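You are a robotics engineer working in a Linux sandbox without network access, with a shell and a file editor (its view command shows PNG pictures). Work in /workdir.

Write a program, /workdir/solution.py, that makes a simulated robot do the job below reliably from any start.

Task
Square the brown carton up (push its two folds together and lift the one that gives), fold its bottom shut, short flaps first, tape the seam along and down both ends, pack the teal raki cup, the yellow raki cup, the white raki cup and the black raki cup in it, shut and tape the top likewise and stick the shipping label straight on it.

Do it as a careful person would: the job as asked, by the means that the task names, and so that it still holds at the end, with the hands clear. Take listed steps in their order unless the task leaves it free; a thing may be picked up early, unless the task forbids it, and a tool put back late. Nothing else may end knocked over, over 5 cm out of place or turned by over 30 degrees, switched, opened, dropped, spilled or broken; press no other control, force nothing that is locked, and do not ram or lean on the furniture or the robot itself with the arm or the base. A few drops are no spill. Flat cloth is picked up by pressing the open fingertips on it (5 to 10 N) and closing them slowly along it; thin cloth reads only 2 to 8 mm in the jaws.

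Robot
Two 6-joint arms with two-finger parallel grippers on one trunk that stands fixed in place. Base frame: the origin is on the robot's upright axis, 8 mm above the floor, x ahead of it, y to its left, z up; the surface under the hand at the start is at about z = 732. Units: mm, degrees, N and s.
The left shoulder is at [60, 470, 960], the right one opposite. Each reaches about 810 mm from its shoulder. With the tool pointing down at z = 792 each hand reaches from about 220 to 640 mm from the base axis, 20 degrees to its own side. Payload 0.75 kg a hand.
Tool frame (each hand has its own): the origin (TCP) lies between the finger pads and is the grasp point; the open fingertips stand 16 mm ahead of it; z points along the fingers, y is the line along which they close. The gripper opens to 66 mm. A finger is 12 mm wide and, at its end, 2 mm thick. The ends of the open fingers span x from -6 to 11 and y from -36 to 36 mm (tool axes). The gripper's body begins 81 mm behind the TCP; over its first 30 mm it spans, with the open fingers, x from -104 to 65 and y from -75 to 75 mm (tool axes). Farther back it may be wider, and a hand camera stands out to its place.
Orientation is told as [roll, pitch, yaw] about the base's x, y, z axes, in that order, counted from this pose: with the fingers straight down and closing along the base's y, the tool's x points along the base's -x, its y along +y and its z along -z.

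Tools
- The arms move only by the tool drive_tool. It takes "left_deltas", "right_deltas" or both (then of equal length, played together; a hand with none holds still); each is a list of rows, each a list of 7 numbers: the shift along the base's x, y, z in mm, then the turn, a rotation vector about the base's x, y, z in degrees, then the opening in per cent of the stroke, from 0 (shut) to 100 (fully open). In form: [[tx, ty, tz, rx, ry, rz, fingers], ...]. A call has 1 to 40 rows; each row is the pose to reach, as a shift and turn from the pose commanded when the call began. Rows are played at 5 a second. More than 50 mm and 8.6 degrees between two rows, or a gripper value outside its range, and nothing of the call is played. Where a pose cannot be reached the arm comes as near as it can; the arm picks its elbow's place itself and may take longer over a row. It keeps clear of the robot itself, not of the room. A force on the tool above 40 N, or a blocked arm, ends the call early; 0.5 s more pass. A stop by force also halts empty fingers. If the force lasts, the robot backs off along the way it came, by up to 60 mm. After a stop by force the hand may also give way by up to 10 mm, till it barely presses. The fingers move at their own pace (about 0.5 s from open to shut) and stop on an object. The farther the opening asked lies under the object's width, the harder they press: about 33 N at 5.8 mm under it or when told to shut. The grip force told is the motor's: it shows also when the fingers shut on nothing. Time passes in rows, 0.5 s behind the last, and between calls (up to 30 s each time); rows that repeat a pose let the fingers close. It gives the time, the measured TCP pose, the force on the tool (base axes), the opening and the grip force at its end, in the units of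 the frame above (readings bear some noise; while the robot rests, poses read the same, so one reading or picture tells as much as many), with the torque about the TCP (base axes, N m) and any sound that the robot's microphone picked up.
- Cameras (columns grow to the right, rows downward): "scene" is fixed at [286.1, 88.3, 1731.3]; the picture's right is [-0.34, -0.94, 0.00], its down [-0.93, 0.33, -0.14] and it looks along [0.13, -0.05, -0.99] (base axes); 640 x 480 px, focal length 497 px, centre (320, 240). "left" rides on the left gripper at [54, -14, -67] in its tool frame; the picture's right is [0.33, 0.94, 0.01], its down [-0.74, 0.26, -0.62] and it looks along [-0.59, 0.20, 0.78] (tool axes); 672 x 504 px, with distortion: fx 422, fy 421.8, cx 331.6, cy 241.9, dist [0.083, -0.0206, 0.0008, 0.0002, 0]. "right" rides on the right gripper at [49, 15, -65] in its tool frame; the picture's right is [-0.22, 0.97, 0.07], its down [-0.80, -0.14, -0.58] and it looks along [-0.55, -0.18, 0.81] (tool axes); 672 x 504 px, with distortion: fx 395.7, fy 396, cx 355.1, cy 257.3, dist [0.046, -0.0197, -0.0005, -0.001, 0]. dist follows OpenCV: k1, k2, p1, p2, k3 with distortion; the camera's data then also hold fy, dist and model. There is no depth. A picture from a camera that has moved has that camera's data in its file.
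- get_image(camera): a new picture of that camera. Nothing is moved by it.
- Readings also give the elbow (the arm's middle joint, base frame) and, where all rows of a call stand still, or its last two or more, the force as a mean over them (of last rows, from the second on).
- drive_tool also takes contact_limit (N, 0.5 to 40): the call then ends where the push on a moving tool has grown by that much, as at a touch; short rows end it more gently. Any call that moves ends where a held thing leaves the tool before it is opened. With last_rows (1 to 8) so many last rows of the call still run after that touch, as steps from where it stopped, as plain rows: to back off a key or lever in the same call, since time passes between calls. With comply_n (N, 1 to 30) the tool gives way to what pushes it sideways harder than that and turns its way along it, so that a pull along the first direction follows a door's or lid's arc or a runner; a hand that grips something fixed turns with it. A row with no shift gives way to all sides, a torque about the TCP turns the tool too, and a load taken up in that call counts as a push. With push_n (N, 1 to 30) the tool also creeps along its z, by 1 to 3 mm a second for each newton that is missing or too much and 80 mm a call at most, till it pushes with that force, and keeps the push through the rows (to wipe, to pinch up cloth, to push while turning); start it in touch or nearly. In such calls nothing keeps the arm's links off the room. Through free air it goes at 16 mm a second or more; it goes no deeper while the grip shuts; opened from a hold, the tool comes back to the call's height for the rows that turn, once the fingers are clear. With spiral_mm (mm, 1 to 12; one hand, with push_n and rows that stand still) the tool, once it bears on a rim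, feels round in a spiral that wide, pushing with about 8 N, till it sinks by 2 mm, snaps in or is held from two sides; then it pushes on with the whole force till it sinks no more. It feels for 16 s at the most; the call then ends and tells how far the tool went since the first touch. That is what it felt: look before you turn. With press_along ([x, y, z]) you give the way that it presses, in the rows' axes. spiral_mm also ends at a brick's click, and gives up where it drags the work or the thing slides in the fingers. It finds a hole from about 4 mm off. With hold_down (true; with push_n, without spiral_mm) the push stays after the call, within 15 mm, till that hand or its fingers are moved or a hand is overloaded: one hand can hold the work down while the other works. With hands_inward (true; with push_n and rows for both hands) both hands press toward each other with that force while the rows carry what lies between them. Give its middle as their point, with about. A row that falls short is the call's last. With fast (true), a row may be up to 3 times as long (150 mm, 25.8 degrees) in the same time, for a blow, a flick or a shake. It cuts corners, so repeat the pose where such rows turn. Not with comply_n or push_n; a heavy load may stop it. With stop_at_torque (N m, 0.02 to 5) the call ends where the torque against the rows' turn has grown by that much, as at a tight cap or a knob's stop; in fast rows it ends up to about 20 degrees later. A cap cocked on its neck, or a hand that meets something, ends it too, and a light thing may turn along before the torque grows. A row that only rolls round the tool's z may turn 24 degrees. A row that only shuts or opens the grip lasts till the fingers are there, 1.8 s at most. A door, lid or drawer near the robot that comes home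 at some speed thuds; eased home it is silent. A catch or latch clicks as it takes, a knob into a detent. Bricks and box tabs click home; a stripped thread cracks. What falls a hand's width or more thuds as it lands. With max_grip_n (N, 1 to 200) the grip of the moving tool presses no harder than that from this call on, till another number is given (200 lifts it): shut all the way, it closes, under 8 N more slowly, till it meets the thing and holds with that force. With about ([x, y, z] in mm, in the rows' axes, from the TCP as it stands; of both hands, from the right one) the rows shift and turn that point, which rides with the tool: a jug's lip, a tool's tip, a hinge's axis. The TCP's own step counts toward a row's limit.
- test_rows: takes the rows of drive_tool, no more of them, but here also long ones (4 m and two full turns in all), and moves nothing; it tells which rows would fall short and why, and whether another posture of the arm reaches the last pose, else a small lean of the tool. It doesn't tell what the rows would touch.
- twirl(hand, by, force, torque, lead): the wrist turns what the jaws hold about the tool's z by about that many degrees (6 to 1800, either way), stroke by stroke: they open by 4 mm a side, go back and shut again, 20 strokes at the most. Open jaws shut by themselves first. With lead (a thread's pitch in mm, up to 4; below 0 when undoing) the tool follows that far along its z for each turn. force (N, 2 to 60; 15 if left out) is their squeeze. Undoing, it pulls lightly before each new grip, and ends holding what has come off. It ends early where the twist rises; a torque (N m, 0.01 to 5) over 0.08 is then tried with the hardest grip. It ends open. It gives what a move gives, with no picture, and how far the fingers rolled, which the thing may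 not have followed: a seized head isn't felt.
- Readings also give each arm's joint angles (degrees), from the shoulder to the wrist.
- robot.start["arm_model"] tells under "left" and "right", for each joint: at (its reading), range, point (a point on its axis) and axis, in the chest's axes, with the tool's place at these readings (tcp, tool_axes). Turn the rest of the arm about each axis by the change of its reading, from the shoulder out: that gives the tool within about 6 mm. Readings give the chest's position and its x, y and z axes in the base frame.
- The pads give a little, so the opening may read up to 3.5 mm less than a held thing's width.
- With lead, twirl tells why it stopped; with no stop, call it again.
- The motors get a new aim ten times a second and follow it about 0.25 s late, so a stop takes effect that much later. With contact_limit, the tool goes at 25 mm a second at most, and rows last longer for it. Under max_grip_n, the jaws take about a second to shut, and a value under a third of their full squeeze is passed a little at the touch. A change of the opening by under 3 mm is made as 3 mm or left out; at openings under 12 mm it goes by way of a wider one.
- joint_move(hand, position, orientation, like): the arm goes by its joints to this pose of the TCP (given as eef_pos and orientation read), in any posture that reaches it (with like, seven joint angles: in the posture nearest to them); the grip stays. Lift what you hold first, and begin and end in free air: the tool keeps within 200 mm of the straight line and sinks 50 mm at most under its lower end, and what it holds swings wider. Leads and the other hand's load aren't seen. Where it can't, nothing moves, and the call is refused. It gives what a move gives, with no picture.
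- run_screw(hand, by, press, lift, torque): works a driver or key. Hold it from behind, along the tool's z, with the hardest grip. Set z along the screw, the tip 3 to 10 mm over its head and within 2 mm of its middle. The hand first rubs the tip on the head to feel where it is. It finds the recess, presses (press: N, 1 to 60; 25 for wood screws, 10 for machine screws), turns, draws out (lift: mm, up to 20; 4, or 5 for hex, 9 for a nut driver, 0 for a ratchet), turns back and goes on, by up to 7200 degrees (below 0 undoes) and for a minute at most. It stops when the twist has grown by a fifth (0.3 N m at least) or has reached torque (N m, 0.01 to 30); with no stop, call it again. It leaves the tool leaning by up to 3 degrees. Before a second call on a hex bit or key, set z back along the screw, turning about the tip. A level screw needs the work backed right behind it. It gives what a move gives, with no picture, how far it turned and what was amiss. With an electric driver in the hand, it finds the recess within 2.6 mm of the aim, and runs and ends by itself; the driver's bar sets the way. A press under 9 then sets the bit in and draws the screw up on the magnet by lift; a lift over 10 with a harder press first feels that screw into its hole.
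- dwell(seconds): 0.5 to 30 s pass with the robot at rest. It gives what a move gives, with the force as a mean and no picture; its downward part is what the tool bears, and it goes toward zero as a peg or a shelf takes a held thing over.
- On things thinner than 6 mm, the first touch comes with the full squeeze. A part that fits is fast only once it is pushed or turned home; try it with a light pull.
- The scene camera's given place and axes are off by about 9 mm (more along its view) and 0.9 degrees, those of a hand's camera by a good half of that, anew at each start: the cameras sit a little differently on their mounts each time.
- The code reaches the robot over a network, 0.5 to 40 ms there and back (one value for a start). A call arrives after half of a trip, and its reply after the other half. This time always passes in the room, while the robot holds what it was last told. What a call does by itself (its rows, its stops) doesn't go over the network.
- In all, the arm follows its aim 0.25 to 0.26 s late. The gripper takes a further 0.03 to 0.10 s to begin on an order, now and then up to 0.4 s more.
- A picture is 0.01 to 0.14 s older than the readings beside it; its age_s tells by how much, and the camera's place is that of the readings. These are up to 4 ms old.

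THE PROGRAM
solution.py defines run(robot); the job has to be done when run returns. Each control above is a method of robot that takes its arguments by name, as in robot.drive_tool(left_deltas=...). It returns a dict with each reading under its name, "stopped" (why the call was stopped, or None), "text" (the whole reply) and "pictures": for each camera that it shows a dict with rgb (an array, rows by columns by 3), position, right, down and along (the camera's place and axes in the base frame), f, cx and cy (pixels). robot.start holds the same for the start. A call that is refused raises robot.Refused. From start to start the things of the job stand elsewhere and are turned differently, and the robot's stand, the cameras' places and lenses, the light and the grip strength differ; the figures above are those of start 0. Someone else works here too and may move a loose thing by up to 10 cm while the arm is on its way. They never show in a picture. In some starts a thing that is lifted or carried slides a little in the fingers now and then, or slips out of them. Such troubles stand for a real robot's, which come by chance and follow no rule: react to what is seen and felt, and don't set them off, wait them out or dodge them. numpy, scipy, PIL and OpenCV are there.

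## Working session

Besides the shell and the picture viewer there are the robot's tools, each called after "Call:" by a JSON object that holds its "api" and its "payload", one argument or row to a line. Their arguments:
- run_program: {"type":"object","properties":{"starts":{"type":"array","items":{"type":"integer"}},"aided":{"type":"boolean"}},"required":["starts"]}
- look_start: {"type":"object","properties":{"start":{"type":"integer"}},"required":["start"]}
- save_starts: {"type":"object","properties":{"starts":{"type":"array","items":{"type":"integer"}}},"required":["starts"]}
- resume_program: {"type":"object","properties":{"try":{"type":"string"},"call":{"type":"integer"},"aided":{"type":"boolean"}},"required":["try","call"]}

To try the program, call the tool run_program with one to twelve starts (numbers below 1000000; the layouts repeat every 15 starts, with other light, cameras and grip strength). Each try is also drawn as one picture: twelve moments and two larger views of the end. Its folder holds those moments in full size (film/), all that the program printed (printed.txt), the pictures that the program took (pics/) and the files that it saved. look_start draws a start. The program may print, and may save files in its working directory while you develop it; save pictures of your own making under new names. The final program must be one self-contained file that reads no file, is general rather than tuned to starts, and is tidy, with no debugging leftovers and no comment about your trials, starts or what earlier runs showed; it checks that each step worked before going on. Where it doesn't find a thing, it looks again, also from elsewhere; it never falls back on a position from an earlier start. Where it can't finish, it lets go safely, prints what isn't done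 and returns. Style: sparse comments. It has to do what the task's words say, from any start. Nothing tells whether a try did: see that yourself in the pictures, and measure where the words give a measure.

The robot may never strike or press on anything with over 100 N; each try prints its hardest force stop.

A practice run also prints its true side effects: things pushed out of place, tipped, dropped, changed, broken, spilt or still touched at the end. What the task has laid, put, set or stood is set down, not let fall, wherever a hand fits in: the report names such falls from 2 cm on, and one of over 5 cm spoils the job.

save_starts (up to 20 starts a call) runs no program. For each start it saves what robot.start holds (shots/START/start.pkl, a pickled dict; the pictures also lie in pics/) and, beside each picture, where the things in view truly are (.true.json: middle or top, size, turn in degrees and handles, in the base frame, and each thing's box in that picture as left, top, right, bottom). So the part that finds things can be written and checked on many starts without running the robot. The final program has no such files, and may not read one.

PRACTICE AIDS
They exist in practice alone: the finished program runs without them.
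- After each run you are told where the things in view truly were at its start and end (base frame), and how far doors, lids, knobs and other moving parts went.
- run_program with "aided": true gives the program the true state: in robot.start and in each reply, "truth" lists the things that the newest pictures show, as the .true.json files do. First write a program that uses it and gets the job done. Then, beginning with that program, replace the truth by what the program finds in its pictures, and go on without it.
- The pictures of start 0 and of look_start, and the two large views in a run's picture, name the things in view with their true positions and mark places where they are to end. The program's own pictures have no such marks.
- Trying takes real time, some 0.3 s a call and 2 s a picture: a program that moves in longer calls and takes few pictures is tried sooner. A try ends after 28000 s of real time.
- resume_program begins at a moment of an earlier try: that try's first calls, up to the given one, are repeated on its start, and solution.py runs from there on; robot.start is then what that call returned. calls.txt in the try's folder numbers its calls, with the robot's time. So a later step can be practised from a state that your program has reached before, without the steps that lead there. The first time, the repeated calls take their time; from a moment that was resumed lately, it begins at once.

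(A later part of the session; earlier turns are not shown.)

```bash
cd /workdir && cat src/25_motion.py src/70_bench.py
```

```text
# ------------------------------------------------------------------ motion

def shape_gap(a, b):
    (middles, radii), (others, other_radii) = a, b
    gaps = [(norm(others - middles[..., k, None, :]) - other_radii).min(-1) - radius for k, radius in enumerate(radii)]
    return np.min(gaps, 0)


def route(start, end, detours, weights, clearance, wanted):
    """The shortest way by some of the detours that keeps the wanted clearance, but near its ends."""
    nodes = np.vstack([start, end, detours])
    first, last = clearance(nodes[:2]) - 2

    def free(q):
        near_ends = np.minimum(first + 0.1 * norm((q - start) * weights), last + 0.1 * norm((q - end) * weights))
        return clearance(q) >= np.minimum(wanted, near_ends)

    nodes = nodes[free(nodes) | (np.arange(len(nodes)) < 2)]
    lengths = norm((nodes[:, None] - nodes) * weights) + 10
    checked = set()
    for _ in range(1500):
        before = dijkstra(lengths, indices=1, return_predecessors=True)[1]
        if before[0] < 0:
            break
        way = [0]
        while way[-1] != 1:
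            way.append(before[way[-1]])
        for a, b in set(zip(way, way[1:])) - checked:
            if not free(np.linspace(nodes[a], nodes[b], int(lengths[a, b] / 12) + 3)[1:-1]).all():
                lengths[a, b] = lengths[b, a] = 0
                break
            checked.add((a, b))
        else:
            return nodes[way]
    return None


class Motion:
    """Moves the arms through a room that is known as named lists of boxes."""

    def __init__(self, robot):
        self.robot = robot
        self.left, self.right = self.arms = [Arm(name, robot.start) for name in ("left", "right")]
        self.room = {"trunk": [box(np.eye(4), [-400, -650, 780], [200, 650, 840]),
                               box(np.eye(4), [-400, -650, 600], [110, 650, 780])]}
        self.heard = ""
        self.random = np.random.default_rng(0)

    def take(self, reply):
        self.heard += " ".join(line for line in reply["text"].split("\n") if line.startswith("heard"))
        for arm in self.arms:
            arm.read(reply)
        return reply

    def other(self, arm):
        return self.right if arm is self.left else self.left

    def obstacles(self, ignore=()):
        return [b for name, boxes in self.room.items() if name not in ignore for b in boxes]

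    def clearance(self, arm, q, opening, ignore=()):
        shape, other = arm.shape(q, opening), self.other(arm)
        gap = (gap_to(self.obstacles(ignore), shape[0]) - shape[1]).min(-1)
        return gap if "arm" in ignore else np.minimum(gap, shape_gap(shape, other.shape(other.goal, other.opening)))

    def rate(self, arm, poses, opening, ignore=(), rolls=(0, 180)):
        """How easily the hand passes through the poses (below 0: not), and its joint angles at the first."""
        poses = np.reshape(poses, (-1, 4, 4))
        dense = np.concatenate([poses[:1]] + [between(A, B, int(distance(A, B) / 15) + 1)
                                              for A, B in zip(poses, poses[1:])])
        rated = []
        for roll, bent in itertools.product(rolls, (1, -1)):
            q = arm.ik(dense @ turn(2, roll), bent)
            ease = min(arm.margin(q).min(), 45 - np.abs(np.diff(q, axis=0)).max(initial=0), 15)
            if ease > -2:
                # The shapes are generous, so a slight overlap will do where nothing else does.
                gap = self.clearance(arm, q, arm.width if arm.held else opening, ignore).min()
                ease = min(ease, max(gap, gap / 3.5))
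            rated.append((ease - roll / 60 - 0.01 * np.abs(q[0] - arm.goal).max(), ease, q[0]))
        return max(rated, key=lambda r: r[0])[1:]

    def choose(self, arm, options, opening, ignore=(), rolls=(0, 180)):
        """Of {key: poses}, the easiest one's key and first joint angles; earlier ones and near ones go first."""
        rated = []
        for rank, (key, poses) in enumerate(options.items()):
            ease, q = self.rate(arm, poses, opening, ignore, rolls)
            if ease > -2:
                rated.append((ease - 4 * rank / len(options) - 0.01 * np.abs(q - arm.goal).max(), key, q))
        if not rated:
            raise Failed(f"the {arm.name} hand has no room to work")
        return max(rated, key=lambda r: r[0])[1:]

    def play(self, paths, **options):
        """Plays rows of (joint angles, opening, push) on one arm or on both."""
        self.heard = ""
        state = {arm: (arm.aim, arm.goal, arm.sense, arm.opening, arm.push) for arm in paths}
        rows = []
        for k in range(max(len(path) for path in paths.values())):
            before, state = state, {}
            for arm, path in paths.items():
                q, opening, push = path[min(k, len(path) - 1)]
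                sense = np.clip(before[arm][2] + (q - before[arm][1]) / 0.08, -1, 1)
                state[arm] = (arm.command(q, sense, push), q, sense, opening, push)
            parts = int(max(distance(before[arm][0], state[arm][0]) for arm in paths) / 33) + 1
            aims = {arm: between(before[arm][0], state[arm][0], parts) for arm in paths}
            rows += [{arm: (aims[arm][i],) + state[arm][1:] for arm in paths} for i in range(parts)]
        for first in range(0, len(rows), 40):
            batch = rows[first:first + 40]
            deltas = {arm.name + "_deltas": [
                np.r_[difference(arm.aim, row[arm][0]), np.clip(row[arm][3] / STROKE * 100, 0, 100)].tolist()
                for row in batch] for arm in paths}
            reply = self.take(self.robot.drive_tool(**deltas, **options))
            for arm in paths:
                arm.aim, arm.goal, arm.sense, arm.opening, arm.push = batch[-1][arm]
            short = [arm for arm in paths if arm.name + " hand out of reach" in reply["text"]]
            for arm in short:
                arm.anchored = False
            if reply["stopped"] or any(distance(arm.pose, arm.target) > 20 for arm in short):
                for arm in paths:
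                    arm.halt()
                raise Failed(reply["stopped"]) if reply["stopped"] else FellShort("a hand fell short")

    def move(self, *legs, step=25, **options):
        """Moves the hands along their legs together, by up to step mm a row."""
        paths = {leg.arm: [] for leg in legs}
        here = {leg.arm: leg.arm.target for leg in legs}
        for k in range(len(legs[0].poses)):
            count = int(max(distance(here[leg.arm], leg.poses[k]) for leg in legs) / step) + 1
            for arm, poses, opening, pushes in legs:
                angles = arm.ik(between(here[arm], poses[k], count))
                if arm.margin(angles).min() < min(-2, arm.margin(arm.goal) - 1):
                    raise Failed(f"the {arm.name} hand cannot reach {origin(poses[k]).round()}")
                paths[arm] += [(q, opening, pushes[k]) for q in angles]
                here[arm] = poses[k]
        self.play(paths, **options)

    def open(self, arm, opening, **options):
        self.play({arm: [(arm.goal, opening, arm.push)] * 3}, **options)

    def grasp(self, arm, what, least, most, force=200):
        self.open(arm, 0, max_grip_n=force)
        self.robot.log('grasp', what, arm.name, arm.width)  # DEV
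        if not least <= arm.width <= most:
            raise Failed(f"the {arm.name} hand missed the {what}")

    def back_off(self, arm):
        """Lets go of a flap and draws the hand back from whatever it touches."""
        if self.clearance(arm, arm.goal, arm.width) < 20:
            self.move(arm.to(arm.pose), step=10)
            if not arm.held and arm.width > arm.opening + 1:
                self.open(arm, min(arm.width + 35, STROKE))
            ways = [arm.target @ shift(0, 0, -70), shift(0, 0, 30) @ arm.target @ shift(0, 0, -40), shift(0, 0, 60) @ arm.target]
            self.move(arm.to(max(ways, key=lambda pose: min(arm.margin(arm.ik(pose)), 1))), step=8)

    def way(self, arm, end, opening):
        """Joint angles that lead clear of everything from where the arm is to end."""
        detours = [arm.ik(shift(0, 0, up) @ arm.fk(q) @ shift(0, 0, -back), np.sign(q[4]))
                   for q in (arm.goal, end) for up in (0, 40, 100, 180) for back in (0, 40, 100)]
        mixed = arm.goal + (end - arm.goal) * self.random.uniform(0, 1, (150, 6))
        mixed += self.random.normal([-5, -15, -5, 0, 0, 0], [15, 15, 15, 15, 20, 15], mixed.shape)
        detours = np.vstack([detours, mixed])
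        for wanted in (30, 15, 5):
            found = route(arm.goal, end, detours[arm.margin(detours) > 2], vec(9, 9, 7, 3, 4, 2),
                          lambda q: self.clearance(arm, q, max(opening, arm.width)), wanted)
            if found is not None:
                return found
        raise Failed(f"the {arm.name} hand finds no free way")

    def go(self, arm, end, opening=None, step=7, tries=3):
        """Takes the arm to these joint angles by a free way."""
        opening = arm.opening if opening is None else opening
        nodes = self.way(arm, end, opening)
        angles = []
        for a, b in zip(nodes, nodes[1:]):
            q = np.linspace(a, b, int(np.abs(b - a).max() / step) + 2)[1:]
            if a[4] * b[4] < 0:
                # A straight wrist cannot tell roll from twist, so both rest while it passes through.
                q = np.linspace(a, b, 2 * len(q) + 1)[1:]
                moving = np.cumsum(np.r_[np.abs(q[:-1, 4]) > 10, True])
                q[:, 3::2] = a[3::2] + np.outer(moving / moving[-1], (b - a)[3::2])
                q = q[np.abs(q[:, 4]) > 2]
            angles += list(q)
        try:
            self.play({arm: [(q, opening, np.zeros(6)) for q in angles]})
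        except FellShort:
            if tries == 1:
                raise
            arm.goal = np.r_[arm.q[:4], np.copysign(14, end[4]) if abs(arm.q[4]) < 10 else arm.q[4], arm.q[5]]
            self.anchor(arm)
            return self.go(arm, end, opening, step, tries - 1)
        if not arm.anchored or np.abs(arm.q - end).max() > 8:
            self.anchor(arm)

    def reach(self, arm, options, opening, touching=(), rolls=(0, 180), step=7):
        """Goes to where a list of poses begins, or the easiest of {key: poses}, ready to follow it."""
        key, q = self.choose(arm, options if isinstance(options, dict) else {0: options}, opening, touching, rolls)
        self.go(arm, q, opening, step=step)
        return key

    def anchor(self, arm):
        """Rows count from the commanded pose, so make that a known one."""
        aim = arm.command(arm.goal, arm.sense, arm.push)
        angles = Rotation.from_matrix(aim[:3, :3] @ np.diag([-1, 1, -1])).as_euler("xyz", degrees=True)
        try:
            self.take(self.robot.joint_move(hand=arm.name, position=origin(aim).tolist(),
                                            orientation=angles.tolist(), like=np.insert(arm.goal, 2, 0).tolist()))
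            arm.aim, arm.anchored = aim, True
        except self.robot.Refused:
            arm.aim = arm.command(arm.q, arm.sense, arm.push)
        if np.abs(arm.q - arm.goal).max() > 20:
            arm.halt()
            raise Failed(f"the {arm.name} arm did not get to its place")

    def face(self, arm, target, offset, opening=STROKE):
        """Turns the hand's camera on the target from about that offset."""
        for spread in (70, 80, 100, 130):
            stray = np.vstack([np.zeros(3), self.random.normal(0, 25, (20, 3)), self.random.normal(0, spread, (60, 3))])
            cameras = np.array([frame(target + eye, -eye, vec(0.3, 0.2, 1)) for eye in offset + stray])
            poses = cameras[:, None] @ turn(2, np.arange(0, 360, 20)) @ turn(0, -10) @ inv(arm.mount)
            q = np.array([arm.ik(poses, bent) for bent in (1, -1)])
            cost = (norm((q - arm.goal) * [1, 1, 1, 0.5, 0.5, 0.4]) * 0.3 + norm(stray)[:, None])[arm.margin(q) > 6]
            q = q[arm.margin(q) > 6]
            free = self.clearance(arm, q, opening) > 20
            if free.any():
                return self.go(arm, q[free][cost[free].argmin()], opening)
        raise Failed(f"the {arm.name} hand cannot look at {np.round(target)}")

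    def settle(self, arm):
        for _ in range(4):
            before = arm.told
            self.take(self.robot.dwell(seconds=0.5))
            if distance(before, arm.told) < 0.6:
                return

    def picture(self, arm):
        self.settle(arm)
        return View(self.robot.get_image(camera=arm.name)["pictures"][arm.name], arm, self.other(arm))

    def look(self, arm, target, offset, opening=STROKE):
        self.face(arm, target, offset, opening)
        return self.picture(arm)
# -------------------------------------------------------- what stands where

CUPS = ("teal", "yellow", "white", "black")
MAP_CELL = 4
MAP = level(0, half=(270, 680), cell=MAP_CELL)
# A point of the table and where to look at it from.
TABLE_LOOKS = {
    "left": [(450, 560, -60, -30, 310), (450, 390, -60, 40, 300), (440, 200, -80, 130, 300), (440, 60, 60, 160, 260)],
    "right": [(400, -420, -40, -20, 310), (440, -270, -60, -80, 300), (330, -120, 0, -120, 290),
              (520, -120, -130, -140, 280), (440, 100, -40, -170, 290)]}


class Bench(Motion):
    """Knows where the things on the table are, and keeps that up by looking."""

    def __init__(self, robot):
        super().__init__(robot)
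        self.table, self.front = 742.0, 230.0
        self.carton = self.bare = self.gun_home = self.label = None
        self.things, self.berths, self.guesses, self.views, self.lost = {}, {}, [], [], []

    def put(self, name, pose):
        self.things[name] = pose
        self.room[name] = [box(pose, *b) for b in {"gun": GUN_BOXES, "label": FEEDER_BOXES}.get(name, CUP_BOXES)]

    def put_carton(self, carton, *others):
        """Notes how the carton should be now, and how else it may be."""
        self.carton, self.guesses, self.room["carton"] = carton, [carton, *others], carton.panels()

    def put_table(self, top, leaflet, half_width):
        self.room["table"] = [box(np.eye(4), [100, -1900, 600], [1200, 1900, top])]
        self.room["leaflet"] = [box(leaflet @ turn(1, -LEAFLET_SLOPE), [0, -half_width, -200], [400, half_width, 0])]

    def rest(self, *arms):
        for arm in arms or self.arms:
            self.go(arm, REST, STROKE)

    def scan(self, arms):
        views = []
        for arm in arms:
            views += [self.look(arm, vec(x, y, self.table), vec(*eye)) for x, y, *eye in TABLE_LOOKS[arm.name]]
            self.rest(arm)
        return views

    def survey(self):
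        self.put_table(845, shift(530, 290, 700), 620)
        for arm in self.arms:
            self.anchor(arm)
        self.rest()
        views, slanted = self.scan(self.arms), []
        for arm in self.arms:
            for q in SURVEY[arm.name]:
                self.go(arm, vec(*q))
                slanted.append(self.picture(arm))
            self.rest(arm)
        leaflet = find_leaflet(calibrate(self.arms, views + slanted))
        self.put_table(self.table, leaflet, 300)
        base, fit = find_flat_carton(views, self.backdrop(), self.table, 6)
        if fit < 0.85:
            raise Failed("the flat carton is not to be seen")
        self.table = base[2, 3] + 1
        self.put_table(self.table, leaflet, 300)
        self.put_carton(Carton.lying(shift(Z) @ base, FLAT))
        for name in ("gun", "label") + CUPS:
            if not self.spot(name, views + slanted, level(self.table)):
                self.seek(name)
        self.gun_home = self.things["gun"]
        points = MAP + self.table * Z
        known = gap_to(self.obstacles(("table", "leaflet", "trunk", "label")), points + 5 * Z) < 25
        self.bare = ndimage.binary_closing(bare_table(views + slanted, points) | known, iterations=4)
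        self.front = np.percentile(MAP[self.bare.argmax(0), 0, 0][np.abs(MAP[0, :, 1]) < 350], 90) + 5

    def backdrop(self):
        """What may show brown without being the carton: the leaflet and the floor before the table."""
        return self.room["leaflet"] + [box(np.eye(4), [-900, -2000, 700], [self.front, 2000, self.table])]

    def find(self, name, views, points):
        """The thing's pose at one of the points of the table, and how well the views show it."""
        if name == "gun":
            return find_gun(views, points)
        if name == "label":
            return find_label(views, points + LABEL_LIES * Z)
        return find_cup(views, points, name, self.obstacles(("table", "trunk", "carton") + CUPS))

    def spot(self, name, views, points, within=np.inf):
        """Notes the thing's place if the views show it, no farther than within from where it was."""
        pose, fit = self.find(name, views, points)
        self.robot.log('spot', name, len(views), fmt(pose), round(fit, 2), off(self, name, pose))  # DEV
        least = 0.3 if name in CUPS and len(views) > 1 else 0.2
        found = fit > least and distance(self.things.get(name, pose), pose) < within
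        if found:
            self.put(name, pose)
        return found

    def around(self, name):
        return level(self.table, origin(self.things[name])[:2], (300, 300) if name == "gun" else (170, 170))

    def nearest_arm(self, point):
        return min(self.arms, key=lambda arm: norm(point - arm.shoulder) + 150 * (arm is self.left))

    def spot_fallen(self, name, views):
        """Likewise for a cup that is not upright, by its brown sleeve where the table was bare."""
        if name not in CUPS or self.bare is None:
            return False
        known = [(pose, half + 8) for pose, half in self.obstacles(("table", "trunk", "label", name))]
        point, brown = brown_spot(views, known + self.backdrop(), MAP + (self.table + 30) * Z, self.bare)
        self.robot.log('brown', point, round(brown, 2))  # DEV
        if brown < 0.1:
            return False
        arm = self.nearest_arm(point)
        views = [self.look(arm, point, vec(x, y * arm.sign, z)) for x, y, z in ((-120, 0, 170), (20, -120, 170), (20, 70, 200))]
        pose, fit = find_fallen_cup(views, level(self.table, point[:2], (18, 18), 3).reshape(-1, 3))
        self.robot.log('fallen', at(pose, [0, 0, 25]), pose[:3, 2], round(fit, 2), cuplog(self, name))  # DEV
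        if fit > 0.3:
            self.put(name, pose)
        return fit > 0.3

    def spot_packed(self, name):
        """Notes where the cup is in the open carton, if a look into it shows it."""
        pose, floor = self.carton.pose, self.table + 2 * CARD
        self.rest(self.left)
        views = [self.look(self.right, at(pose, [u, 0, -20]), along(pose, [30 - u, w, 280]))
                 for u, w in ((-40, -30), (40, 0), (0, 30))]
        cup, fit = find_cup(views, level(floor, origin(pose)[:2], (130, 130)), name, [])
        if fit < 0.4:
            points = grid(np.arange(-70, 71, 4), np.arange(-44, 45, 4), [floor - pose[2, 3]]).reshape(-1, 3)
            cup, fit = find_fallen_cup(views, at(pose, points[self.elbow_room(points) > 44]))
        self.robot.log('inside', at(cup, [0, 0, 25]), cup[:3, 2], round(fit, 2), cuplog(self, name))  # DEV
        berth = at(inv(pose) @ cup, CUP_HEIGHT / 2 * Z)
        if fit >= 0.4 and (np.abs(berth[:2]) < [LENGTH / 2, WIDTH / 2]).all():
            self.berths[name] = berth
        return name in self.berths

    def elbow_room(self, points):
        """How far points in the carton are from the middle of the nearest cup in it."""
        return np.min([norm(points[..., :2] - berth[:2]) for berth in (200 * X, *self.berths.values())], 0)

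    def seek(self, name):
        """Looks for a thing from above its last place, then all over the table."""
        if name in self.things:
            middle = at(self.things[name], GUN_MIDDLE if name == "gun" else 20 * Z)
            arm = self.nearest_arm(middle)
            views = [self.look(arm, middle, vec(x, -80 * arm.sign, 270)) for x in (-100, 20)]
            if self.spot(name, views, self.around(name)) or self.spot_fallen(name, views):
                return
        self.rest()
        views = self.scan(self.arms)
        if not (self.spot(name, views, level(self.table)) or self.spot_fallen(name, views)):
            raise Failed(f"the {name} is not to be seen")

    def approach(self, name, arm, holds, opening, rolls=(0,)):
        """Brings the hand before a thing, ready for one of the holds {key: poses in the thing's frame}."""
        def come():
            return self.reach(arm, {k: self.things[name] @ poses for k, poses in holds.items()}, opening, (name,), rolls)

        for _ in range(4):
            thing, key = self.things[name], come()
            if self.spot(name, [self.picture(arm)], self.around(name), 12):
                return key
            self.seek(name)
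            if distance(thing, self.things[name]) < 12:
                return come()
        raise Failed(f"the {name} does not stay in its place")

    def see_carton(self):
        """Finds the carton anew, near one of the guesses."""
        carton = self.carton
        for wander in (90, 240):
            middle = origin(carton.pose)
            views = [self.look(arm, middle, vec(x, -y * arm.sign, z)) for arm in self.arms if not arm.held
                     for x, y, z in ((-90, 150, 390), (0, 330, 280))]
            if self.label is not None and not self.spot_label(views, wander):
                continue
            carton, fit = fit_carton(views, self.backdrop(), self.guesses, (15, 15, 0, 6, 5))
            if fit < 0.925:
                other, better = fit_carton(views, self.backdrop(), self.guesses, (15, 15, 0, 6, 5), wander)
                carton, fit = (other, better) if better > fit + 0.02 else (carton, fit)
            self.robot.log('carton', fmt(carton.pose), round(carton.shear), carton.folds.round(), round(fit, 2), coff(self, carton))  # DEV
            if fit > 0.85:
                self.views = views
                return self.put_carton(carton)
        raise Failed("the carton does not look as it should")

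    def spot_label(self, views, wander):
        """Notes where the label is on the carton, and masks it in the views, as it would not pass for card."""
        label, fit = find_label(views, level(self.label[2, 3], origin(self.label)[:2], (wander + 100,) * 2))
        r, _, b = colour_at(views, at(label, LABEL_MARGIN))
        found = fit > 0.3 and r < 1.27 * b
        self.robot.log('label fit', round(fit, 2), round(r / b, 2))  # DEV
        if found:
            self.label = label
            for view in views:
                view.mask(at(label, 1.1 * LABEL_OUTLINE[0]))
        return found

    def close_in(self, plan, arms):
        """Brings the hands before the carton as plan does, and sees that it is still there."""
        for _ in range(3):
            carton = self.carton
            chosen = plan(carton)
            fit = agreement([self.picture(arm) for arm in arms], self.backdrop(), carton)
            self.robot.log('close in', round(fit, 2))  # DEV
            if fit > 0.8:
                return chosen
            self.see_carton()
            if distance(carton.pose, self.carton.pose) < 8:
                return plan(self.carton)
        raise Failed("the carton does not stay in its place")

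    def spare(self, points, busy, ignore):
        """How far points of the table are from its edge, from things on it and from the busy boxes."""
        cells = (points[..., :2] - MAP[0, 0, :2]) / MAP_CELL
        bare = ndimage.map_coordinates(ndimage.distance_transform_edt(self.bare), np.moveaxis(cells, -1, 0), order=1)
        return np.minimum(MAP_CELL * bare, gap_to(self.obstacles(("table", "trunk") + ignore) + list(busy), points))
```

```bash
cd /workdir && cat dev/data.py | head -150; cat src/35_calibration.py; cat src/20_arm.py | sed -n 1,80p
```

```text
import sys,time,glob; sys.path.insert(0,'/workdir/dev')
from lib import *
from mont import mont
import lib; sys.modules['__main__'].Arm=Arm
def data(s):
    arms,V,P,e,T=pickle.load(open(f'/workdir/dev/ck/cal{s}.pkl','rb'))
    for f in sorted(glob.glob(f'/workdir/shots/{s}/pics/*.true.json')):
        for t in json.load(open(f))['things']: T.setdefault(t['name'].replace('brown carton ',''),t)
    for v in V: v.develop()
    return arms,V,P,e,T
def truez(T): return truth_box(T)[0][2,3]
def show(ims,cols,scale=1.,names=None,to='a'): mont(ims,f'/workdir/view/{to}.png',cols,scale,names or [str(k) for k in range(len(ims))])
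class FakeRobot:
    start=pickle.load(open('/workdir/shots/7/start.pkl','rb')); Refused=KeyboardInterrupt; truth={}
    def log(s,*a): print(*a)
def state(run,call=None,cls=None):
    "the job as it was after that call, without a robot"
    run=glob.glob(f'/workdir/runs/{run}')[0]; calls=sorted(int(f[:-4]) for f in os.listdir(run+'/st')); call=calls[-1] if call is None else max(c for c in calls if c<=call)
    job,arms,c,extra,n,truth=pickle.load(open(f'{run}/st/{call}.pkl','rb')); r=FakeRobot(); r.truth=truth
    m=(cls or getattr(lib,'Job',Bench))(r); m.__dict__.update(job); m.carton=c and Carton(**c); lib.STATE.clear(); lib.STATE.update(extra); m.dir=run
    for a,d in zip(m.arms,arms): a.__dict__.update(d)
    upgrade(m)
    return m
def views(m,lo=0,hi=9999): return [loadview(f,{a.name:a for a in m.arms}) for f in sorted(glob.glob(m.dir+'/my/*[lr].png'),key=lambda f:int(os.path.basename(f).split('_')[0])) if lo<=int(os.path.basename(f).split('_')[0])<=hi]
def unwrap(m,V,s=2.6):
    "top with both end walls folded out, each from its best view"
    S=seam_of(m.carton); out=[]
    for T,ra in((S@shift(-98.5,0,0)@turn(1,-90),(-90,0)),(S,(-112,112)),(S@shift(98.5,0,0)@turn(1,90),(0,90))):
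        mid=at(T,[np.mean(ra),0,0]); v=max(V,key=lambda v:unit(origin(v.pose)-mid)@T[:3,2]); out+=[rect(v,T,ra,(-45,45),s,gam=.8)]; out+=[out[-1][:,:4]*0]
    return np.hstack(out)
def tapes(pat):
    rows=[]
    for run in sorted(glob.glob('/workdir/runs/'+pat)):
        for c in [int(l.split()[0][1:]) for l in open(run+'/out.txt') if ' red ' in l]:
            m=state(os.path.basename(run),c-1); V=views(m,c-20,c)[-4:]
            m.carton,fit=fit_carton(V,m.backdrop(),m.guesses,(15,15,0,6,5)); rows.append((run.split('start')[1],c,V,m))
    return rows
def crop_brown(im,size=190):
    f=cv2.GaussianBlur(im,(0,0),2).astype(float); w=(f[...,2]>1.5*f[...,0]).astype(float); h,k=im.shape[:2]
    yy,xx=np.mgrid[:h,:k]; c=np.array([170,k/2])
    for _ in range(3): g=w*np.exp(-((yy-c[0])**2+(xx-c[1])**2)/2/60**2)*np.exp(-((yy-170)**2+(xx-k/2)**2)/2/60**2); c=np.array([(g*yy).sum(),(g*xx).sum()])/g.sum()
    return cv2.getRectSubPix(im,(size,size),(c[1],c[0]))
def plain_tapes(pat):
    "side views after each taping of tidy runs, and the last look at the label"
    ims=[];names=[]
    for run in sorted(glob.glob('/workdir/runs/'+pat)):
        F=sorted((int(os.path.basename(f).split('_')[0]),f) for f in glob.glob(run+'/pics/*t.png')); s=''.join(f[-7] for _,f in F).replace('e','l').replace('g','r')
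        for i in range(5,len(F)-3):
            if s[i-5:i+4]=='rrlrrllrr' and F[i][0]-F[i-1][0]>20:
                for k in(1,3): ims.append(np.uint8(255*(crop_brown(cv2.imread(F[i+k][1]),290)/255)**.75)); names.append(f"{run.split('start')[1]} {F[i+k][0]}")
    return ims,names
# ------------------------------------------------------------- calibration

REST = vec(-10, -35, 125, 0, 70, 0)
# Postures with widely differing joint angles from which the hand cameras see the table and the leaflet.
SURVEY = {
    "left": [[-17, 26, 120, 93, 88, -29], [36, 26, 94, 128, -28, -90], [35, 36, 55, -18, 79, -70],
             [-37, -45, 162, -74, -56, -123], [29, 28, 63, -161, -41, -73], [23, -3, 143, -62, -31, 101],
             [48, 0, 132, -78, 28, 24], [41, 56, 26, -30, 80, 78], [71, 33, 95, -58, 98, 21]],
    "right": [[35, 10, 132, 118, 55, -70], [68, 55, 44, 150, -31, -90], [60, 45, 55, 134, -60, 101],
              [54, 44, 56, 102, -36, 91], [43, 42, 47, 39, 41, 105], [51, 49, 50, -17, 32, 75],
              [76, 36, 84, -69, 74, 28], [41, 23, 124, -14, -61, 140], [13, 20, 68, -119, -79, -131]]}
# Usual errors of an arm's joints, base and camera.
ARM_DOUBT = vec(1, 0.6, 0.6, 3, 1.5, 2.5, 5, 3, 1.5, 5, 3, 5, 0.4, 0.4, 0.4)


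def features(view):
    grey = cv2.cvtColor(view.rgb, cv2.COLOR_RGB2GRAY)
    finder = cv2.SIFT_create(1200, 4, 0.025, 10, 1.4, enable_precise_upscale=True)
    dark = ndimage.binary_dilation(ndimage.binary_opening(grey < 80, iterations=4), iterations=4)
    points, looks = finder.detectAndCompute(grey, np.uint8(~dark))
    small = [i for i, p in enumerate(points) if p.size < 12]
    if len(small) < 10:
        return None
    return view.bearings([points[i].pt for i in small]), np.sqrt(looks[small] / looks[small].sum(1, keepdims=True))


def ray_miss(a, b, baseline):
    """The angle by which two rays fail to meet, in about pixels."""
    normal_a, normal_b = np.cross(baseline, a), np.cross(baseline, b)
    return 400 * (normal_a * b).sum(-1) / np.hypot(norm(normal_a), norm(normal_b))


def match(views):
    """Rays that show the same spot: two arrays of view numbers, two of directions in their cameras."""
    found = [features(view) for view in views]
    pairs = []
    for i, j in itertools.combinations([k for k, f in enumerate(found) if f], 2):
        (rays_a, looks_a), (rays_b, looks_b) = found[i], found[j]
        unlike = 1 - looks_a @ looks_b.T
        partner, nearest = unlike.argmin(1), np.partition(unlike, 1, axis=1)
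        keep = (nearest[:, 0] < 0.7 * nearest[:, 1]) & (unlike.argmin(0)[partner] == np.arange(len(partner)))
        a, b = rays_a[keep], rays_b[partner[keep]]
        A, B = views[i].pose, views[j].pose
        keep = np.abs(ray_miss(along(A, a), along(B, b), origin(B) - origin(A))) < 60
        if keep.sum() >= 12:
            a, b = a[keep], b[keep]
            agree = cv2.findEssentialMat(a[:, :2] / a[:, 2:], b[:, :2] / b[:, 2:], np.eye(3), cv2.RANSAC, 0.99, 0.003)[1]
            if agree is not None and agree.sum() >= 12:
                agree = agree.ravel() > 0
                pairs.append((np.full(agree.sum(), i), np.full(agree.sum(), j), a[agree], b[agree]))
    if len(pairs) < 30:
        raise Failed("the cameras show too little to find the arms' errors")
    return [np.concatenate(part) for part in zip(*pairs)]


def calibrate(arms, views):
    """Sets the arms' errors so that all views agree, and each camera's white. Returns the spots seen."""
    i, j, a, b = match(views)
    angles, mounts = np.array([view.q for view in views]), np.array([view.mount for view in views])

    def rays(scaled):
        cameras = np.zeros_like(mounts)
        for arm, errors in zip(arms, scaled.reshape(2, -1) * ARM_DOUBT):
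            arm.offsets, arm.base_error, arm.camera_error = np.split(errors, [6, 9])
            own = [view.arm is arm for view in views]
            cameras[own] = arm.camera(angles[own], mounts[own])
        return along(cameras[i], a[:, None])[:, 0], along(cameras[j], b[:, None])[:, 0], origin(cameras)

    def misses(scaled):
        ra, rb, eyes = rays(scaled)
        return ray_miss(ra, rb, eyes[j] - eyes[i])

    scaled = np.zeros(2 * len(ARM_DOUBT))
    for spread in (20, 5, 1.5, 0.5):
        scaled = least_squares(lambda s: np.r_[np.arcsinh(misses(s) / spread).clip(-3, 3) * 0.4, s], scaled,
                               loss="soft_l1", max_nfev=12).x
    met = np.abs(misses(scaled)) < 0.7
    if met.mean() < 0.5:
        raise Failed("the cameras' views do not agree")
    for arm in arms:
        colours = np.vstack([view.rgb[::8, ::8].reshape(-1, 3) for view in views if view.arm is arm])
        arm.white = np.median(colours[colours.min(1) >= np.percentile(colours.min(1), 55)], 0)
    for view in views:
        view.develop()
    ra, rb, eyes = rays(scaled)
    normal = np.cross(ra, rb)
    depth = (np.cross(eyes[j] - eyes[i], rb) * normal).sum(1) / (normal ** 2).sum(1)
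    return (eyes[i] + ra * depth[:, None])[met & (norm(normal) > 0.25) & (depth > 0)]
# -------------------------------------------------------------------- arms

UPPER_ARM = vec(59.55, 0, 300)
FOREARM = 300.0
HAND = 199.8
STROKE = 66.0
TIP = vec(1.5, 0, 16)
LIMITS = np.array([[-175, 175], [-104, 70], [14, 178], [-175, 175], [-105, 126], [-175, 175]])
# The soft joints: degrees lost to friction, then per N m: more friction, own weight, load.
LAG = vec(0.26, 0.2, 0.25, 0.16, 0.15, 0.33)
RUB = vec(0.1, 0.078, 0.058, 0.1, 0.1, 0.1)
SAG = vec(0, 0.158, 0.155, 0.62, 0.3, 1.0)
GIVE = vec(1.1, 0.2, 0.22, 0.8, 0.45, 1.5)
# Shapes as balls (x, y, z, radius).
FINGER_SHAPE = np.array([[1.5, 2, 10, 6], [1.5, 4, -2, 9], [1.5, 7, -16, 13], [-10, 12, -38, 16], [13, 12, -38, 16]])
HAND_SHAPE = np.array([[x, y, -78, 18] for x in (-13, 15) for y in (-60, -30, 0, 30, 60)] + [
    [-50, 0, -125, 25], [-94, 0, -115, 32], [0, -15, -115, 35], [0, 15, -115, 35], [0, 0, -160, 40], [0, 0, -200, 45]])
FOREARM_SHAPE = np.array([[0, 0, z, 42] for z in range(0, 300, 50)])

Leg = namedtuple("Leg", "arm poses opening pushes")


def pointing(point, head, pitch, roll=0):
    """The hand with its fingertips at point; without roll, they stand side by side."""
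    return shift(point) @ turn(2, head) @ turn(1, 90 + pitch) @ turn(2, roll) @ shift(-TIP)


def camera_place(picture):
    return frame(picture["position"], picture["along"], np.array(picture["right"]))


class Arm:
    """One arm's kinematics. Joint angles are the motors', poses are the true ones."""

    def __init__(self, name, start):
        self.name = name
        self.sign = -1 if name == "left" else 1
        self.shoulder = np.add(start["chest position"], start["arm_model"][name]["point"][1])
        self.offsets = np.zeros(6)
        self.base_error = np.zeros(3)
        self.camera_error = np.zeros(6)
        self.white = vec(200, 200, 200)
        self.hold(None)
        self.read(start)
        self.mount = inv(self.told) @ camera_place(start["pictures"][name])
        self.opening = self.width
        self.halt()

    def read(self, reply):
        name = self.name
        self.told = shift(reply[name + "_eef_pos"])
        turned = Rotation.from_euler("xyz", reply[name + "_orientation"], degrees=True)
        self.told[:3, :3] = turned.as_matrix() @ np.diag([-1, 1, -1])
        angles = np.delete(reply[name + "_joint angles"], 2)
        self.q = self.solve(self.told, np.sign(angles[4])) if abs(angles[4]) > 3 else angles
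        self.width = reply[name + "_width"]
        self.force = np.array(reply[name + "_ft_force"])

    def hold(self, name, grip=np.eye(4), balls=(), weight=0, middle=(0, 0, 0)):
        """Notes what the hand holds; the grip, the balls of its shape and its middle are in the thing's frame."""
        balls = np.reshape(balls, (-1, 4))
        self.held, self.grip = name, grip
        self.held_shape = np.c_[at(inv(grip), balls[:, :3]), balls[:, 3]]
        self.load = (weight, at(inv(grip), middle))

    def halt(self):
        """The arm is now told to stay about where it is."""
        self.goal, self.sense, self.push = self.q, np.zeros(6), np.zeros(6)
        self.aim = self.command(self.q, self.sense, self.push)
        self.anchored = False

    def links(self, q):
        upper = shift(self.shoulder) @ turn(2, self.sign * q[..., 0]) @ turn(1, q[..., 1])
        fore = upper @ shift(UPPER_ARM) @ turn(1, q[..., 2])
        wrist = fore @ shift(0, 0, FOREARM) @ turn(2, self.sign * q[..., 3])
        tool = wrist @ turn(1, q[..., 4]) @ turn(2, self.sign * q[..., 5]) @ shift(0, 0, HAND)
        return upper, fore, wrist, tool

    def solve(self, T, bent):
        """The ideal arm's joint angles for a pose, with the wrist bent one way (1) or the other (-1)."""
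```

```bash
cd /workdir && cat dev/hooks.py | head -150; cat dev/o.sh dev/s.sh dev/k.sh; ls dev dev/ck | head -100
```

```text
# dev helpers, appended to the built program in experiments
import os, sys, json, pickle, time
np.set_printoptions(precision=1,suppress=True,linewidth=220)
MOTION=[]; STATE={}
_take=Motion.take
def _t(m,r): MOTION[:]=[m]; return _take(m,r)
Motion.take=_t
class Spy:
    def __init__(s,robot):
        s.r=robot; s.start=robot.start; s.Refused=robot.Refused; s.n=0; s.truth={}; s.last=robot.start; s.note(robot.start); s.f=open('out.txt','w',buffering=1); s.k=0; s.name=None; s.stops=''
    def note(s,r):
        s.fresh={t['name'].replace('brown carton ',''):t for t in r.get('truth',[]) or []}; s.truth.update(s.fresh)
    def dump(s):
        if MOTION: os.makedirs('st',exist_ok=True); pickle.dump(({k:([vars(g) for g in v] if k=='guesses' else v) for k,v in MOTION[-1].__dict__.items() if k not in('robot','left','right','arms','carton','views')},[a.__dict__ for a in MOTION[-1].arms],getattr(MOTION[-1],'carton',None) and vars(MOTION[-1].carton),STATE,s.n,s.truth),open(f'st/{s.n}.pkl','wb'))
    def log(s,*a): print(f'#{s.n}',*a,file=s.f)
    def __getattr__(s,name):
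        fn=getattr(s.r,name)
        def call(**kw):
            s.dump(); s.n+=1; r=fn(**kw); s.note(r)
            if 'clock' in r: s.last=r
            ex=[l for l in r['text'].split('\n') if not l.startswith(('left_','right_','chest','clock','taken','stops so far')) and 'joints allow' not in l]
            if ex and name!='test_rows': s.log('>>',' | '.join(ex)[:230])
            if name=='get_image':
                c=r['pictures'][kw['camera']]; os.makedirs('my',exist_ok=True); nm=f"my/{s.n:03d}_{s.name or ''}{kw['camera'][0]}"; s.name=None
                cv2.imwrite(nm+'.png',c['rgb'][:,:,::-1])
                d={k:(v.tolist() if isinstance(v,np.ndarray) else v) for k,v in c.items() if k!='rgb'}; d['camera']=kw['camera']
                d['state']={k:v for k,v in s.last.items() if k not in('pictures','text','truth','arm_model')}; d['truth']=s.fresh
                json.dump(d,open(nm+'.json','w'))
            return r
        return call
    def pic(s,cam,name=''):
        s.name=name+'_'; return s.get_image(camera=cam)
    def angles(s):
        g=lambda n:('%4.0f'%s.fresh[n]['now'] if n in s.fresh else '   ?')
        return 'wall'+g('right wall')+g('left wall')+g('back wall')+' bot LRFB'+''.join(g(k+' bottom flap') for k in('left','right','front','back'))+' top'+''.join(g(k+' top flap') for k in('left','right','front','back'))
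    def box(s): return truth_box(s.fresh)
def truth_box(F):
    th=F['right wall']['now'] if 'right wall' in F else F['left wall']['now'] if 'left wall' in F else 180-F['back wall']['now'] if 'back wall' in F else 90
    c,n=np.cos(np.radians(th)),np.sin(np.radians(th)); d=np.array([c,0,n]); o=np.array([n,0,-c])*1.75
    A=np.array([-95,0,3.5]);B=np.array([95,0,3.5]); P=[];Q=[]
    M={('right wall','pivot'):B,('back wall','pivot'):B+140*d,('left wall','pivot'):A+140*d,('right wall','centre'):B+70*d+o,('left wall','centre'):A+70*d-o,('back wall','centre'):140*d+[0,0,5.25],('brown carton','centre'):[0,0,1.75]}
    for e,sg in(('top',1),('bottom',-1)):
        v=np.array([0,sg,0.])
        M[f'front {e} flap','pivot']=45.7*v+[0,0,1.75]; M[f'back {e} flap','pivot']=45.7*v+140*d+[0,0,5.25]
        M[f'left {e} flap','pivot']=41.7*v+A+70*d-o; M[f'right {e} flap','pivot']=41.7*v+B+70*d+o
    for (k,f),p in M.items():
        if k in F: P.append(p);Q.append(F[k][f])
    if len(P)<3: return None,th
    P=np.array(P,float);Q=np.array(Q,float); R=Rotation.align_vectors(Q-Q.mean(0),P-P.mean(0))[0].as_matrix()
    T=np.eye(4);T[:3,:3]=R;T[:3,3]=Q.mean(0)-R@P.mean(0); return T,th
def fmt(T): return 'None' if T is None else f"{T[:3,3].round().astype(int)}{Rotation.from_matrix(T[:3,:3]).as_euler('xyz',degrees=True).round().astype(int)}"
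def report(spy,m,tag,*arms):
    s=' '.join(f"{a.name[0].upper()} e{difference(a.target,a.pose)[:3].round().astype(int)} F{a.force.round().astype(int)} w{a.width:.0f}" for a in arms)
    spy.log(tag,spy.angles(),fmt(spy.box()[0]),s)
def rect(v,T,ra,rb,s=3,step=20,gam=1.):
    A,B=np.meshgrid(np.arange(ra[0],ra[1],1/s),np.arange(rb[1],rb[0],-1/s))
    im=v.sample(at(T,np.stack([A,B,0*A],-1)),v.rgb)[:,:,::-1]; im=(255*(im/255.)**gam).astype(np.uint8).copy(); ov=im.copy()
    for x in range(int(np.ceil(ra[0]/step))*step,ra[1],step):
        k=int((x-ra[0])*s); cv2.line(ov,(k,0),(k,9999),(0,255,0)); [cv2.putText(i,str(x),(k+2,12),0,.4,(255,0,0)) for i in(ov,im)]
    for y in range(int(np.ceil(rb[0]/step))*step,rb[1],step):
        k=int((rb[1]-y)*s); cv2.line(ov,(0,k),(9999,k),(0,255,0)); [cv2.putText(i,str(y),(2,k-2),0,.4,(255,0,0)) for i in(ov,im)]
    return cv2.addWeighted(im,.7,ov,.3,0)

NAMES=['front','right','back','left']
def true_carton(F,top=False):
    T,th=truth_box(F)
    if T is None: return None
    P=T@shift(70*cos(th),0,3.5+70*sin(th))@turn(0,90)
    g=lambda s,e:F.get(f'{NAMES[s]} {e} flap',{}).get('now',0)
    if top: return Carton(P@turn(0,180),180-th,[g(s,'top') for s in(2,1,0,3)],True)
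    return Carton(P,th,[g(s,'bottom') for s in range(4)])
_st=pickle.load(open('/workdir/shots/7/start.pkl','rb'))
def loadview(png,arms):
    d=json.load(open(png[:-4]+'.json')); d['rgb']=cv2.imread(png)[:,:,::-1].copy(); cam=d['camera']
    for a in arms.values(): a.read(d['state'])
    v=View(d,arms[cam],arms['left' if cam=='right' else 'right']); v.truth=d.get('truth'); v.name=os.path.basename(png)[:-4]; v.state=d.get('state'); return v
def newarms(): return {n:Arm(n,_st) for n in('left','right')}
MOUNT={n:Arm(n,_st).mount for n in('left','right')}
def restore(robot,name,call,cls=None):
    spy=Spy(robot); job,arms,c,extra,spy.n,spy.truth=pickle.load(open(f'/workdir/runs/{name}/st/{call}.pkl','rb')); STATE.update(extra)
    first=robot.start; spy.start=_st; m=(cls or Job)(spy); spy.start=first; m.__dict__.update(job); m.carton=c and Carton(**c); MOTION[:]=[m]
    for a,d in zip(m.arms,arms): a.__dict__.update(d)
    upgrade(m)
    return spy,m
def draw(v,lines,col=(0,255,0),im=None,k=1):
    if im is None: im=cv2.resize(v.rgb[:,:,::-1],None,fx=k,fy=k,interpolation=cv2.INTER_CUBIC)
    k=len(im)/len(v.rgb)
    for l in lines: cv2.polylines(im,[np.int32(((v.project(l)+.5)*k-.5)*16)],False,col,1,cv2.LINE_AA,4)
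    return im
def wire(boxes): return [at(p,np.array([[-1,-1,0],[1,-1,0],[1,1,0],[-1,1,0],[-1,-1,0]])*h) for p,h in boxes]
def true_pose(T,name):
    t=T.get({'gun':'red tape gun','label':'shipping label'}.get(name,name+' raki cup'))
    if not t: return None
    if name=='gun': return place(*t['centre'],t['yaw'])@shift(-92.7,-17.6,0)
    if name=='label': return place(*t['centre'],wrap(t['yaw']+90,180))
    return shift(*t['centre'][:2],t['foot_top_z'][0])
def gauge(m):
    if 'g' not in STATE:
        c=true_carton(m.robot.truth); STATE['g']=m.carton.pose@inv(c.pose) if c else np.eye(4)
        STATE['g']=shift(origin(m.carton.pose)-origin(c.pose)) if c else np.eye(4)
    return STATE['g']
def off(m,name,pose):
    t=true_pose(m.robot.truth,name)
    return None if t is None or pose is None else difference(gauge(m)@t,pose)[[0,1,2,5]]
def coff(m,c):
    if not m.robot.truth: return ''
    t=true_carton(m.robot.fresh,STATE.get('top',False))
    return t and f"off{difference(gauge(m)@t.pose,c.pose)} true {t.shear:.0f} {t.folds}"
def rep(m,tag,*arms): report(m.robot,m,tag,*(arms or m.arms))
import traceback
SHORT='survey square shut tape turn teal yellow white black shut2 tape2 label smooth home rest'.split()
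def retried(m,e): m.robot.log('RETRY',e,[f.name+str(f.lineno) for f in traceback.extract_tb(e.__traceback__)][1:]); m.robot.pic('scene','fail')
def guarded(spy,m,todo):
    try:
        for name,*step in todo:
            spy.log('=====',name,'t',spy.last['clock']); m.attempt(*step)
    except (Failed,spy.Refused) as e: spy.log('FAILED',e)
    spy.log('END t',spy.last['clock'],'cpu',round(time.process_time())); spy.dump()
def whole(spy,m,first='survey',last='rest'): guarded(spy,m,[(n,*s[1:]) for n,s in zip(SHORT,steps(m))][SHORT.index(first):SHORT.index(last)+1])
def upgrade(m):
    for a in m.arms:
        if a.load is None: a.load=(0,np.zeros(3))
    m.guesses=[Carton(**g) for g in m.guesses] or [m.carton]
def auto(robot,*points):
    "restores whichever of the points this try was resumed from"
    def miss(p):
        arms=pickle.load(open(f'/workdir/runs/{p[0]}/st/{p[1]}.pkl','rb'))[1]
        return sum(norm(origin(a['told'])-robot.start[a['name']+'_eef_pos']) for a in arms)
    return restore(robot,*min(points,key=miss))
def true_grip(m,T=None):
    g=(T or m.robot.truth)['red tape gun']; P=inv(m.left.pose)@STATE['g']; h=at(P,g['handles'][0]); c=at(P,g['centre'])
    T=shift(h); T[:3,:3]=Rotation.align_vectors([c-h,np.cross(c-h,-Y)],[[92.7,17.6,0],Z],weights=[np.inf,1])[0].as_matrix(); return inv(T)
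def gfmt(G): return f"x{G[0,3]:.0f} y{G[1,3]:.0f} z{G[2,3]:.0f} p{atan2(-G[2,2],G[0,2]):.1f}"
def rollerlog(m,tag,seen):
    spy,L=m.robot,m.left; c=true_carton(spy.fresh,STATE.get('top',False))
    if c is None or 'red tape gun' not in spy.fresh: return spy.log(tag,'F',L.force.round(),'w',L.width)
    c.pose=STATE['g']@c.pose; G=inv(seam_of(c))@L.pose@inv(true_grip(m))
    spy.log(tag,seen.round(),'true',at(G,ROLLER).round(),f'lean{-atan2(G[0,0],-G[2,0]):.0f}','F',L.force.round(),np.r_[origin(c.pose)[:2],heading(c.pose),c.shear,c.folds[::2].min()].round())
def lablog(m,tag,spot=None):
    if not m.robot.truth: return
    m.picture(m.right); t=m.robot.fresh.get('shipping label'); G=STATE['g']
    m.robot.log(tag,t and (at(inv(m.right.pose)@G,t['centre']).round(),spot is not None and at(inv(spot)@G,t['centre']).round(),round(wrap(t['yaw']+90-heading(m.things['label'] if spot is None else spot),180),1),t['tilt']),m.right.width)
def cuplog(m,name,T=np.eye(4)):
    t=m.robot.truth.get(name+' raki cup'); return t and f"true {at(inv(T)@STATE['g'],t['centre']).round()} {t['tilt']} {t['yaw']}"
#!/bin/bash
# usage: o.sh run_glob [from-section] : compact log
for d in /workdir/runs/$1; do echo "--- $(basename $d)"; sed -n "/===== ${2:-}/,\$p" $d/out.txt | sed -E 's/ +/ /g; s/\[ /[/g; s/ \]/]/g; s/ (bot LRFB|top)( (-?[01]|\?)){4}( |$)/ /g; s/ top( (-?[01]|\?)){4} / /; s/np.float64//g; s/ wall( (89|90|91|\?)){3} bot LRFB( (89|90|91|\?)){4} top/ top/; s/\.( |\])/\1/g; s/\.0 / /g' | sed -E '/>> heard:[^|]*$/{s/#[0-9]+ >> heard: /(/;s/$/)/;N;s/\n/ /}'; grep -A30 Traceback $d/printed.txt | tail -6; done
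#!/bin/bash
# one line per try: last section, failure, stops
for d in /workdir/runs/$1; do echo "$(basename $d): $(grep ===== $d/out.txt | tail -1 | cut -d' ' -f1,3) $(grep -E 'FAILED|RETRY' $d/out.txt | cut -c1-260) $(grep END $d/out.txt)"; grep '>>' $d/out.txt | grep -vE '>> heard: (rip|snap|, )*$' | cut -c1-170 | head -${2:-4}; grep -A30 Traceback $d/printed.txt | tail -4; done
#!/bin/bash
# key figures per try
for d in /workdir/runs/$1; do echo -n "$(basename $d | cut -d_ -f2): "; sed -E 's/ +/ /g; s/\[ /[/g; s/\.( |\])/\1/g; s/\.0 / /g' $d/out.txt | python3 -c "
import sys,re
o=[]
for l in sys.stdin:
    l=l.strip(); w=l.split()
    if len(w)<3: continue
    if w[1]=='crack': o.append('crack'+w[-1])
    if w[1]=='grip': o.append('|'+w[5]+'/'+w[-1]+' f'+w[6])
    if re.search(r'^#\d+ (-110 -\d+ -29|110 -30 66)',l): k=re.search(r'true (\[[^]]*\])',l)[1]; o[-1:]=[k] if o[-1].startswith('[-') and k[1]=='-' else o[-1:]+[k]
    if w[1]=='red': v=eval(l[l.index('['):]); o.append(f'red{min(v)}/{len(v)}')
    if w[1]=='over': o.append('|'+' '.join(w[2:7]))
    if w[1]=='label' and '[' in l: o.append(l[l.index('['):])
print(*o)"; done
dev:
__pycache__
base0.py
build.py
cal.pkl
cam.py
ck
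d.sh
data.py
design.py
drift.py
ed.py
errs.py
ex.py
fitarm.py
fitarm2.py
fitflat.py
fitlag.py
grav.py
grid.py
hooks.py
k.sh
kin.py
lag.py
last.sh
layouts.py
lib.py
mont.py
o.sh
plan_view.py
rips.py
s.sh
sim.py
sq.py
t.sh
tapeplan.py
tcal.py
tfall.py
tfind.py
tfront.py
tmem.py
truths.py
why.py
world.py

dev/ck:
cal0.pkl
cal1.pkl
cal10.pkl
cal11.pkl
cal12.pkl
cal13.pkl
cal14.pkl
cal2.pkl
cal3.pkl
cal4.pkl
cal5.pkl
cal6.pkl
cal7.pkl
cal8.pkl
cal9.pkl
d0.pkl
d1.pkl
d10.pkl
d11.pkl
d12.pkl
d13.pkl
d14.pkl
d2.pkl
d3.pkl
d4.pkl
d5.pkl
d6.pkl
d7.pkl
d8.pkl
d9.pkl
gun.pkl
gun2.pkl
offsets.pkl
sq.pkl
sq102.pkl
sq72.pkl
sq95.pkl
taped.pkl
taped2.pkl
w0.pkl
w1.pkl
w10.pkl
w11.pkl
w12.pkl
w13.pkl
w14.pkl
w2.pkl
w3.pkl
w4.pkl
w5.pkl
w6.pkl
w7.pkl
w8.pkl
w9.pkl
```

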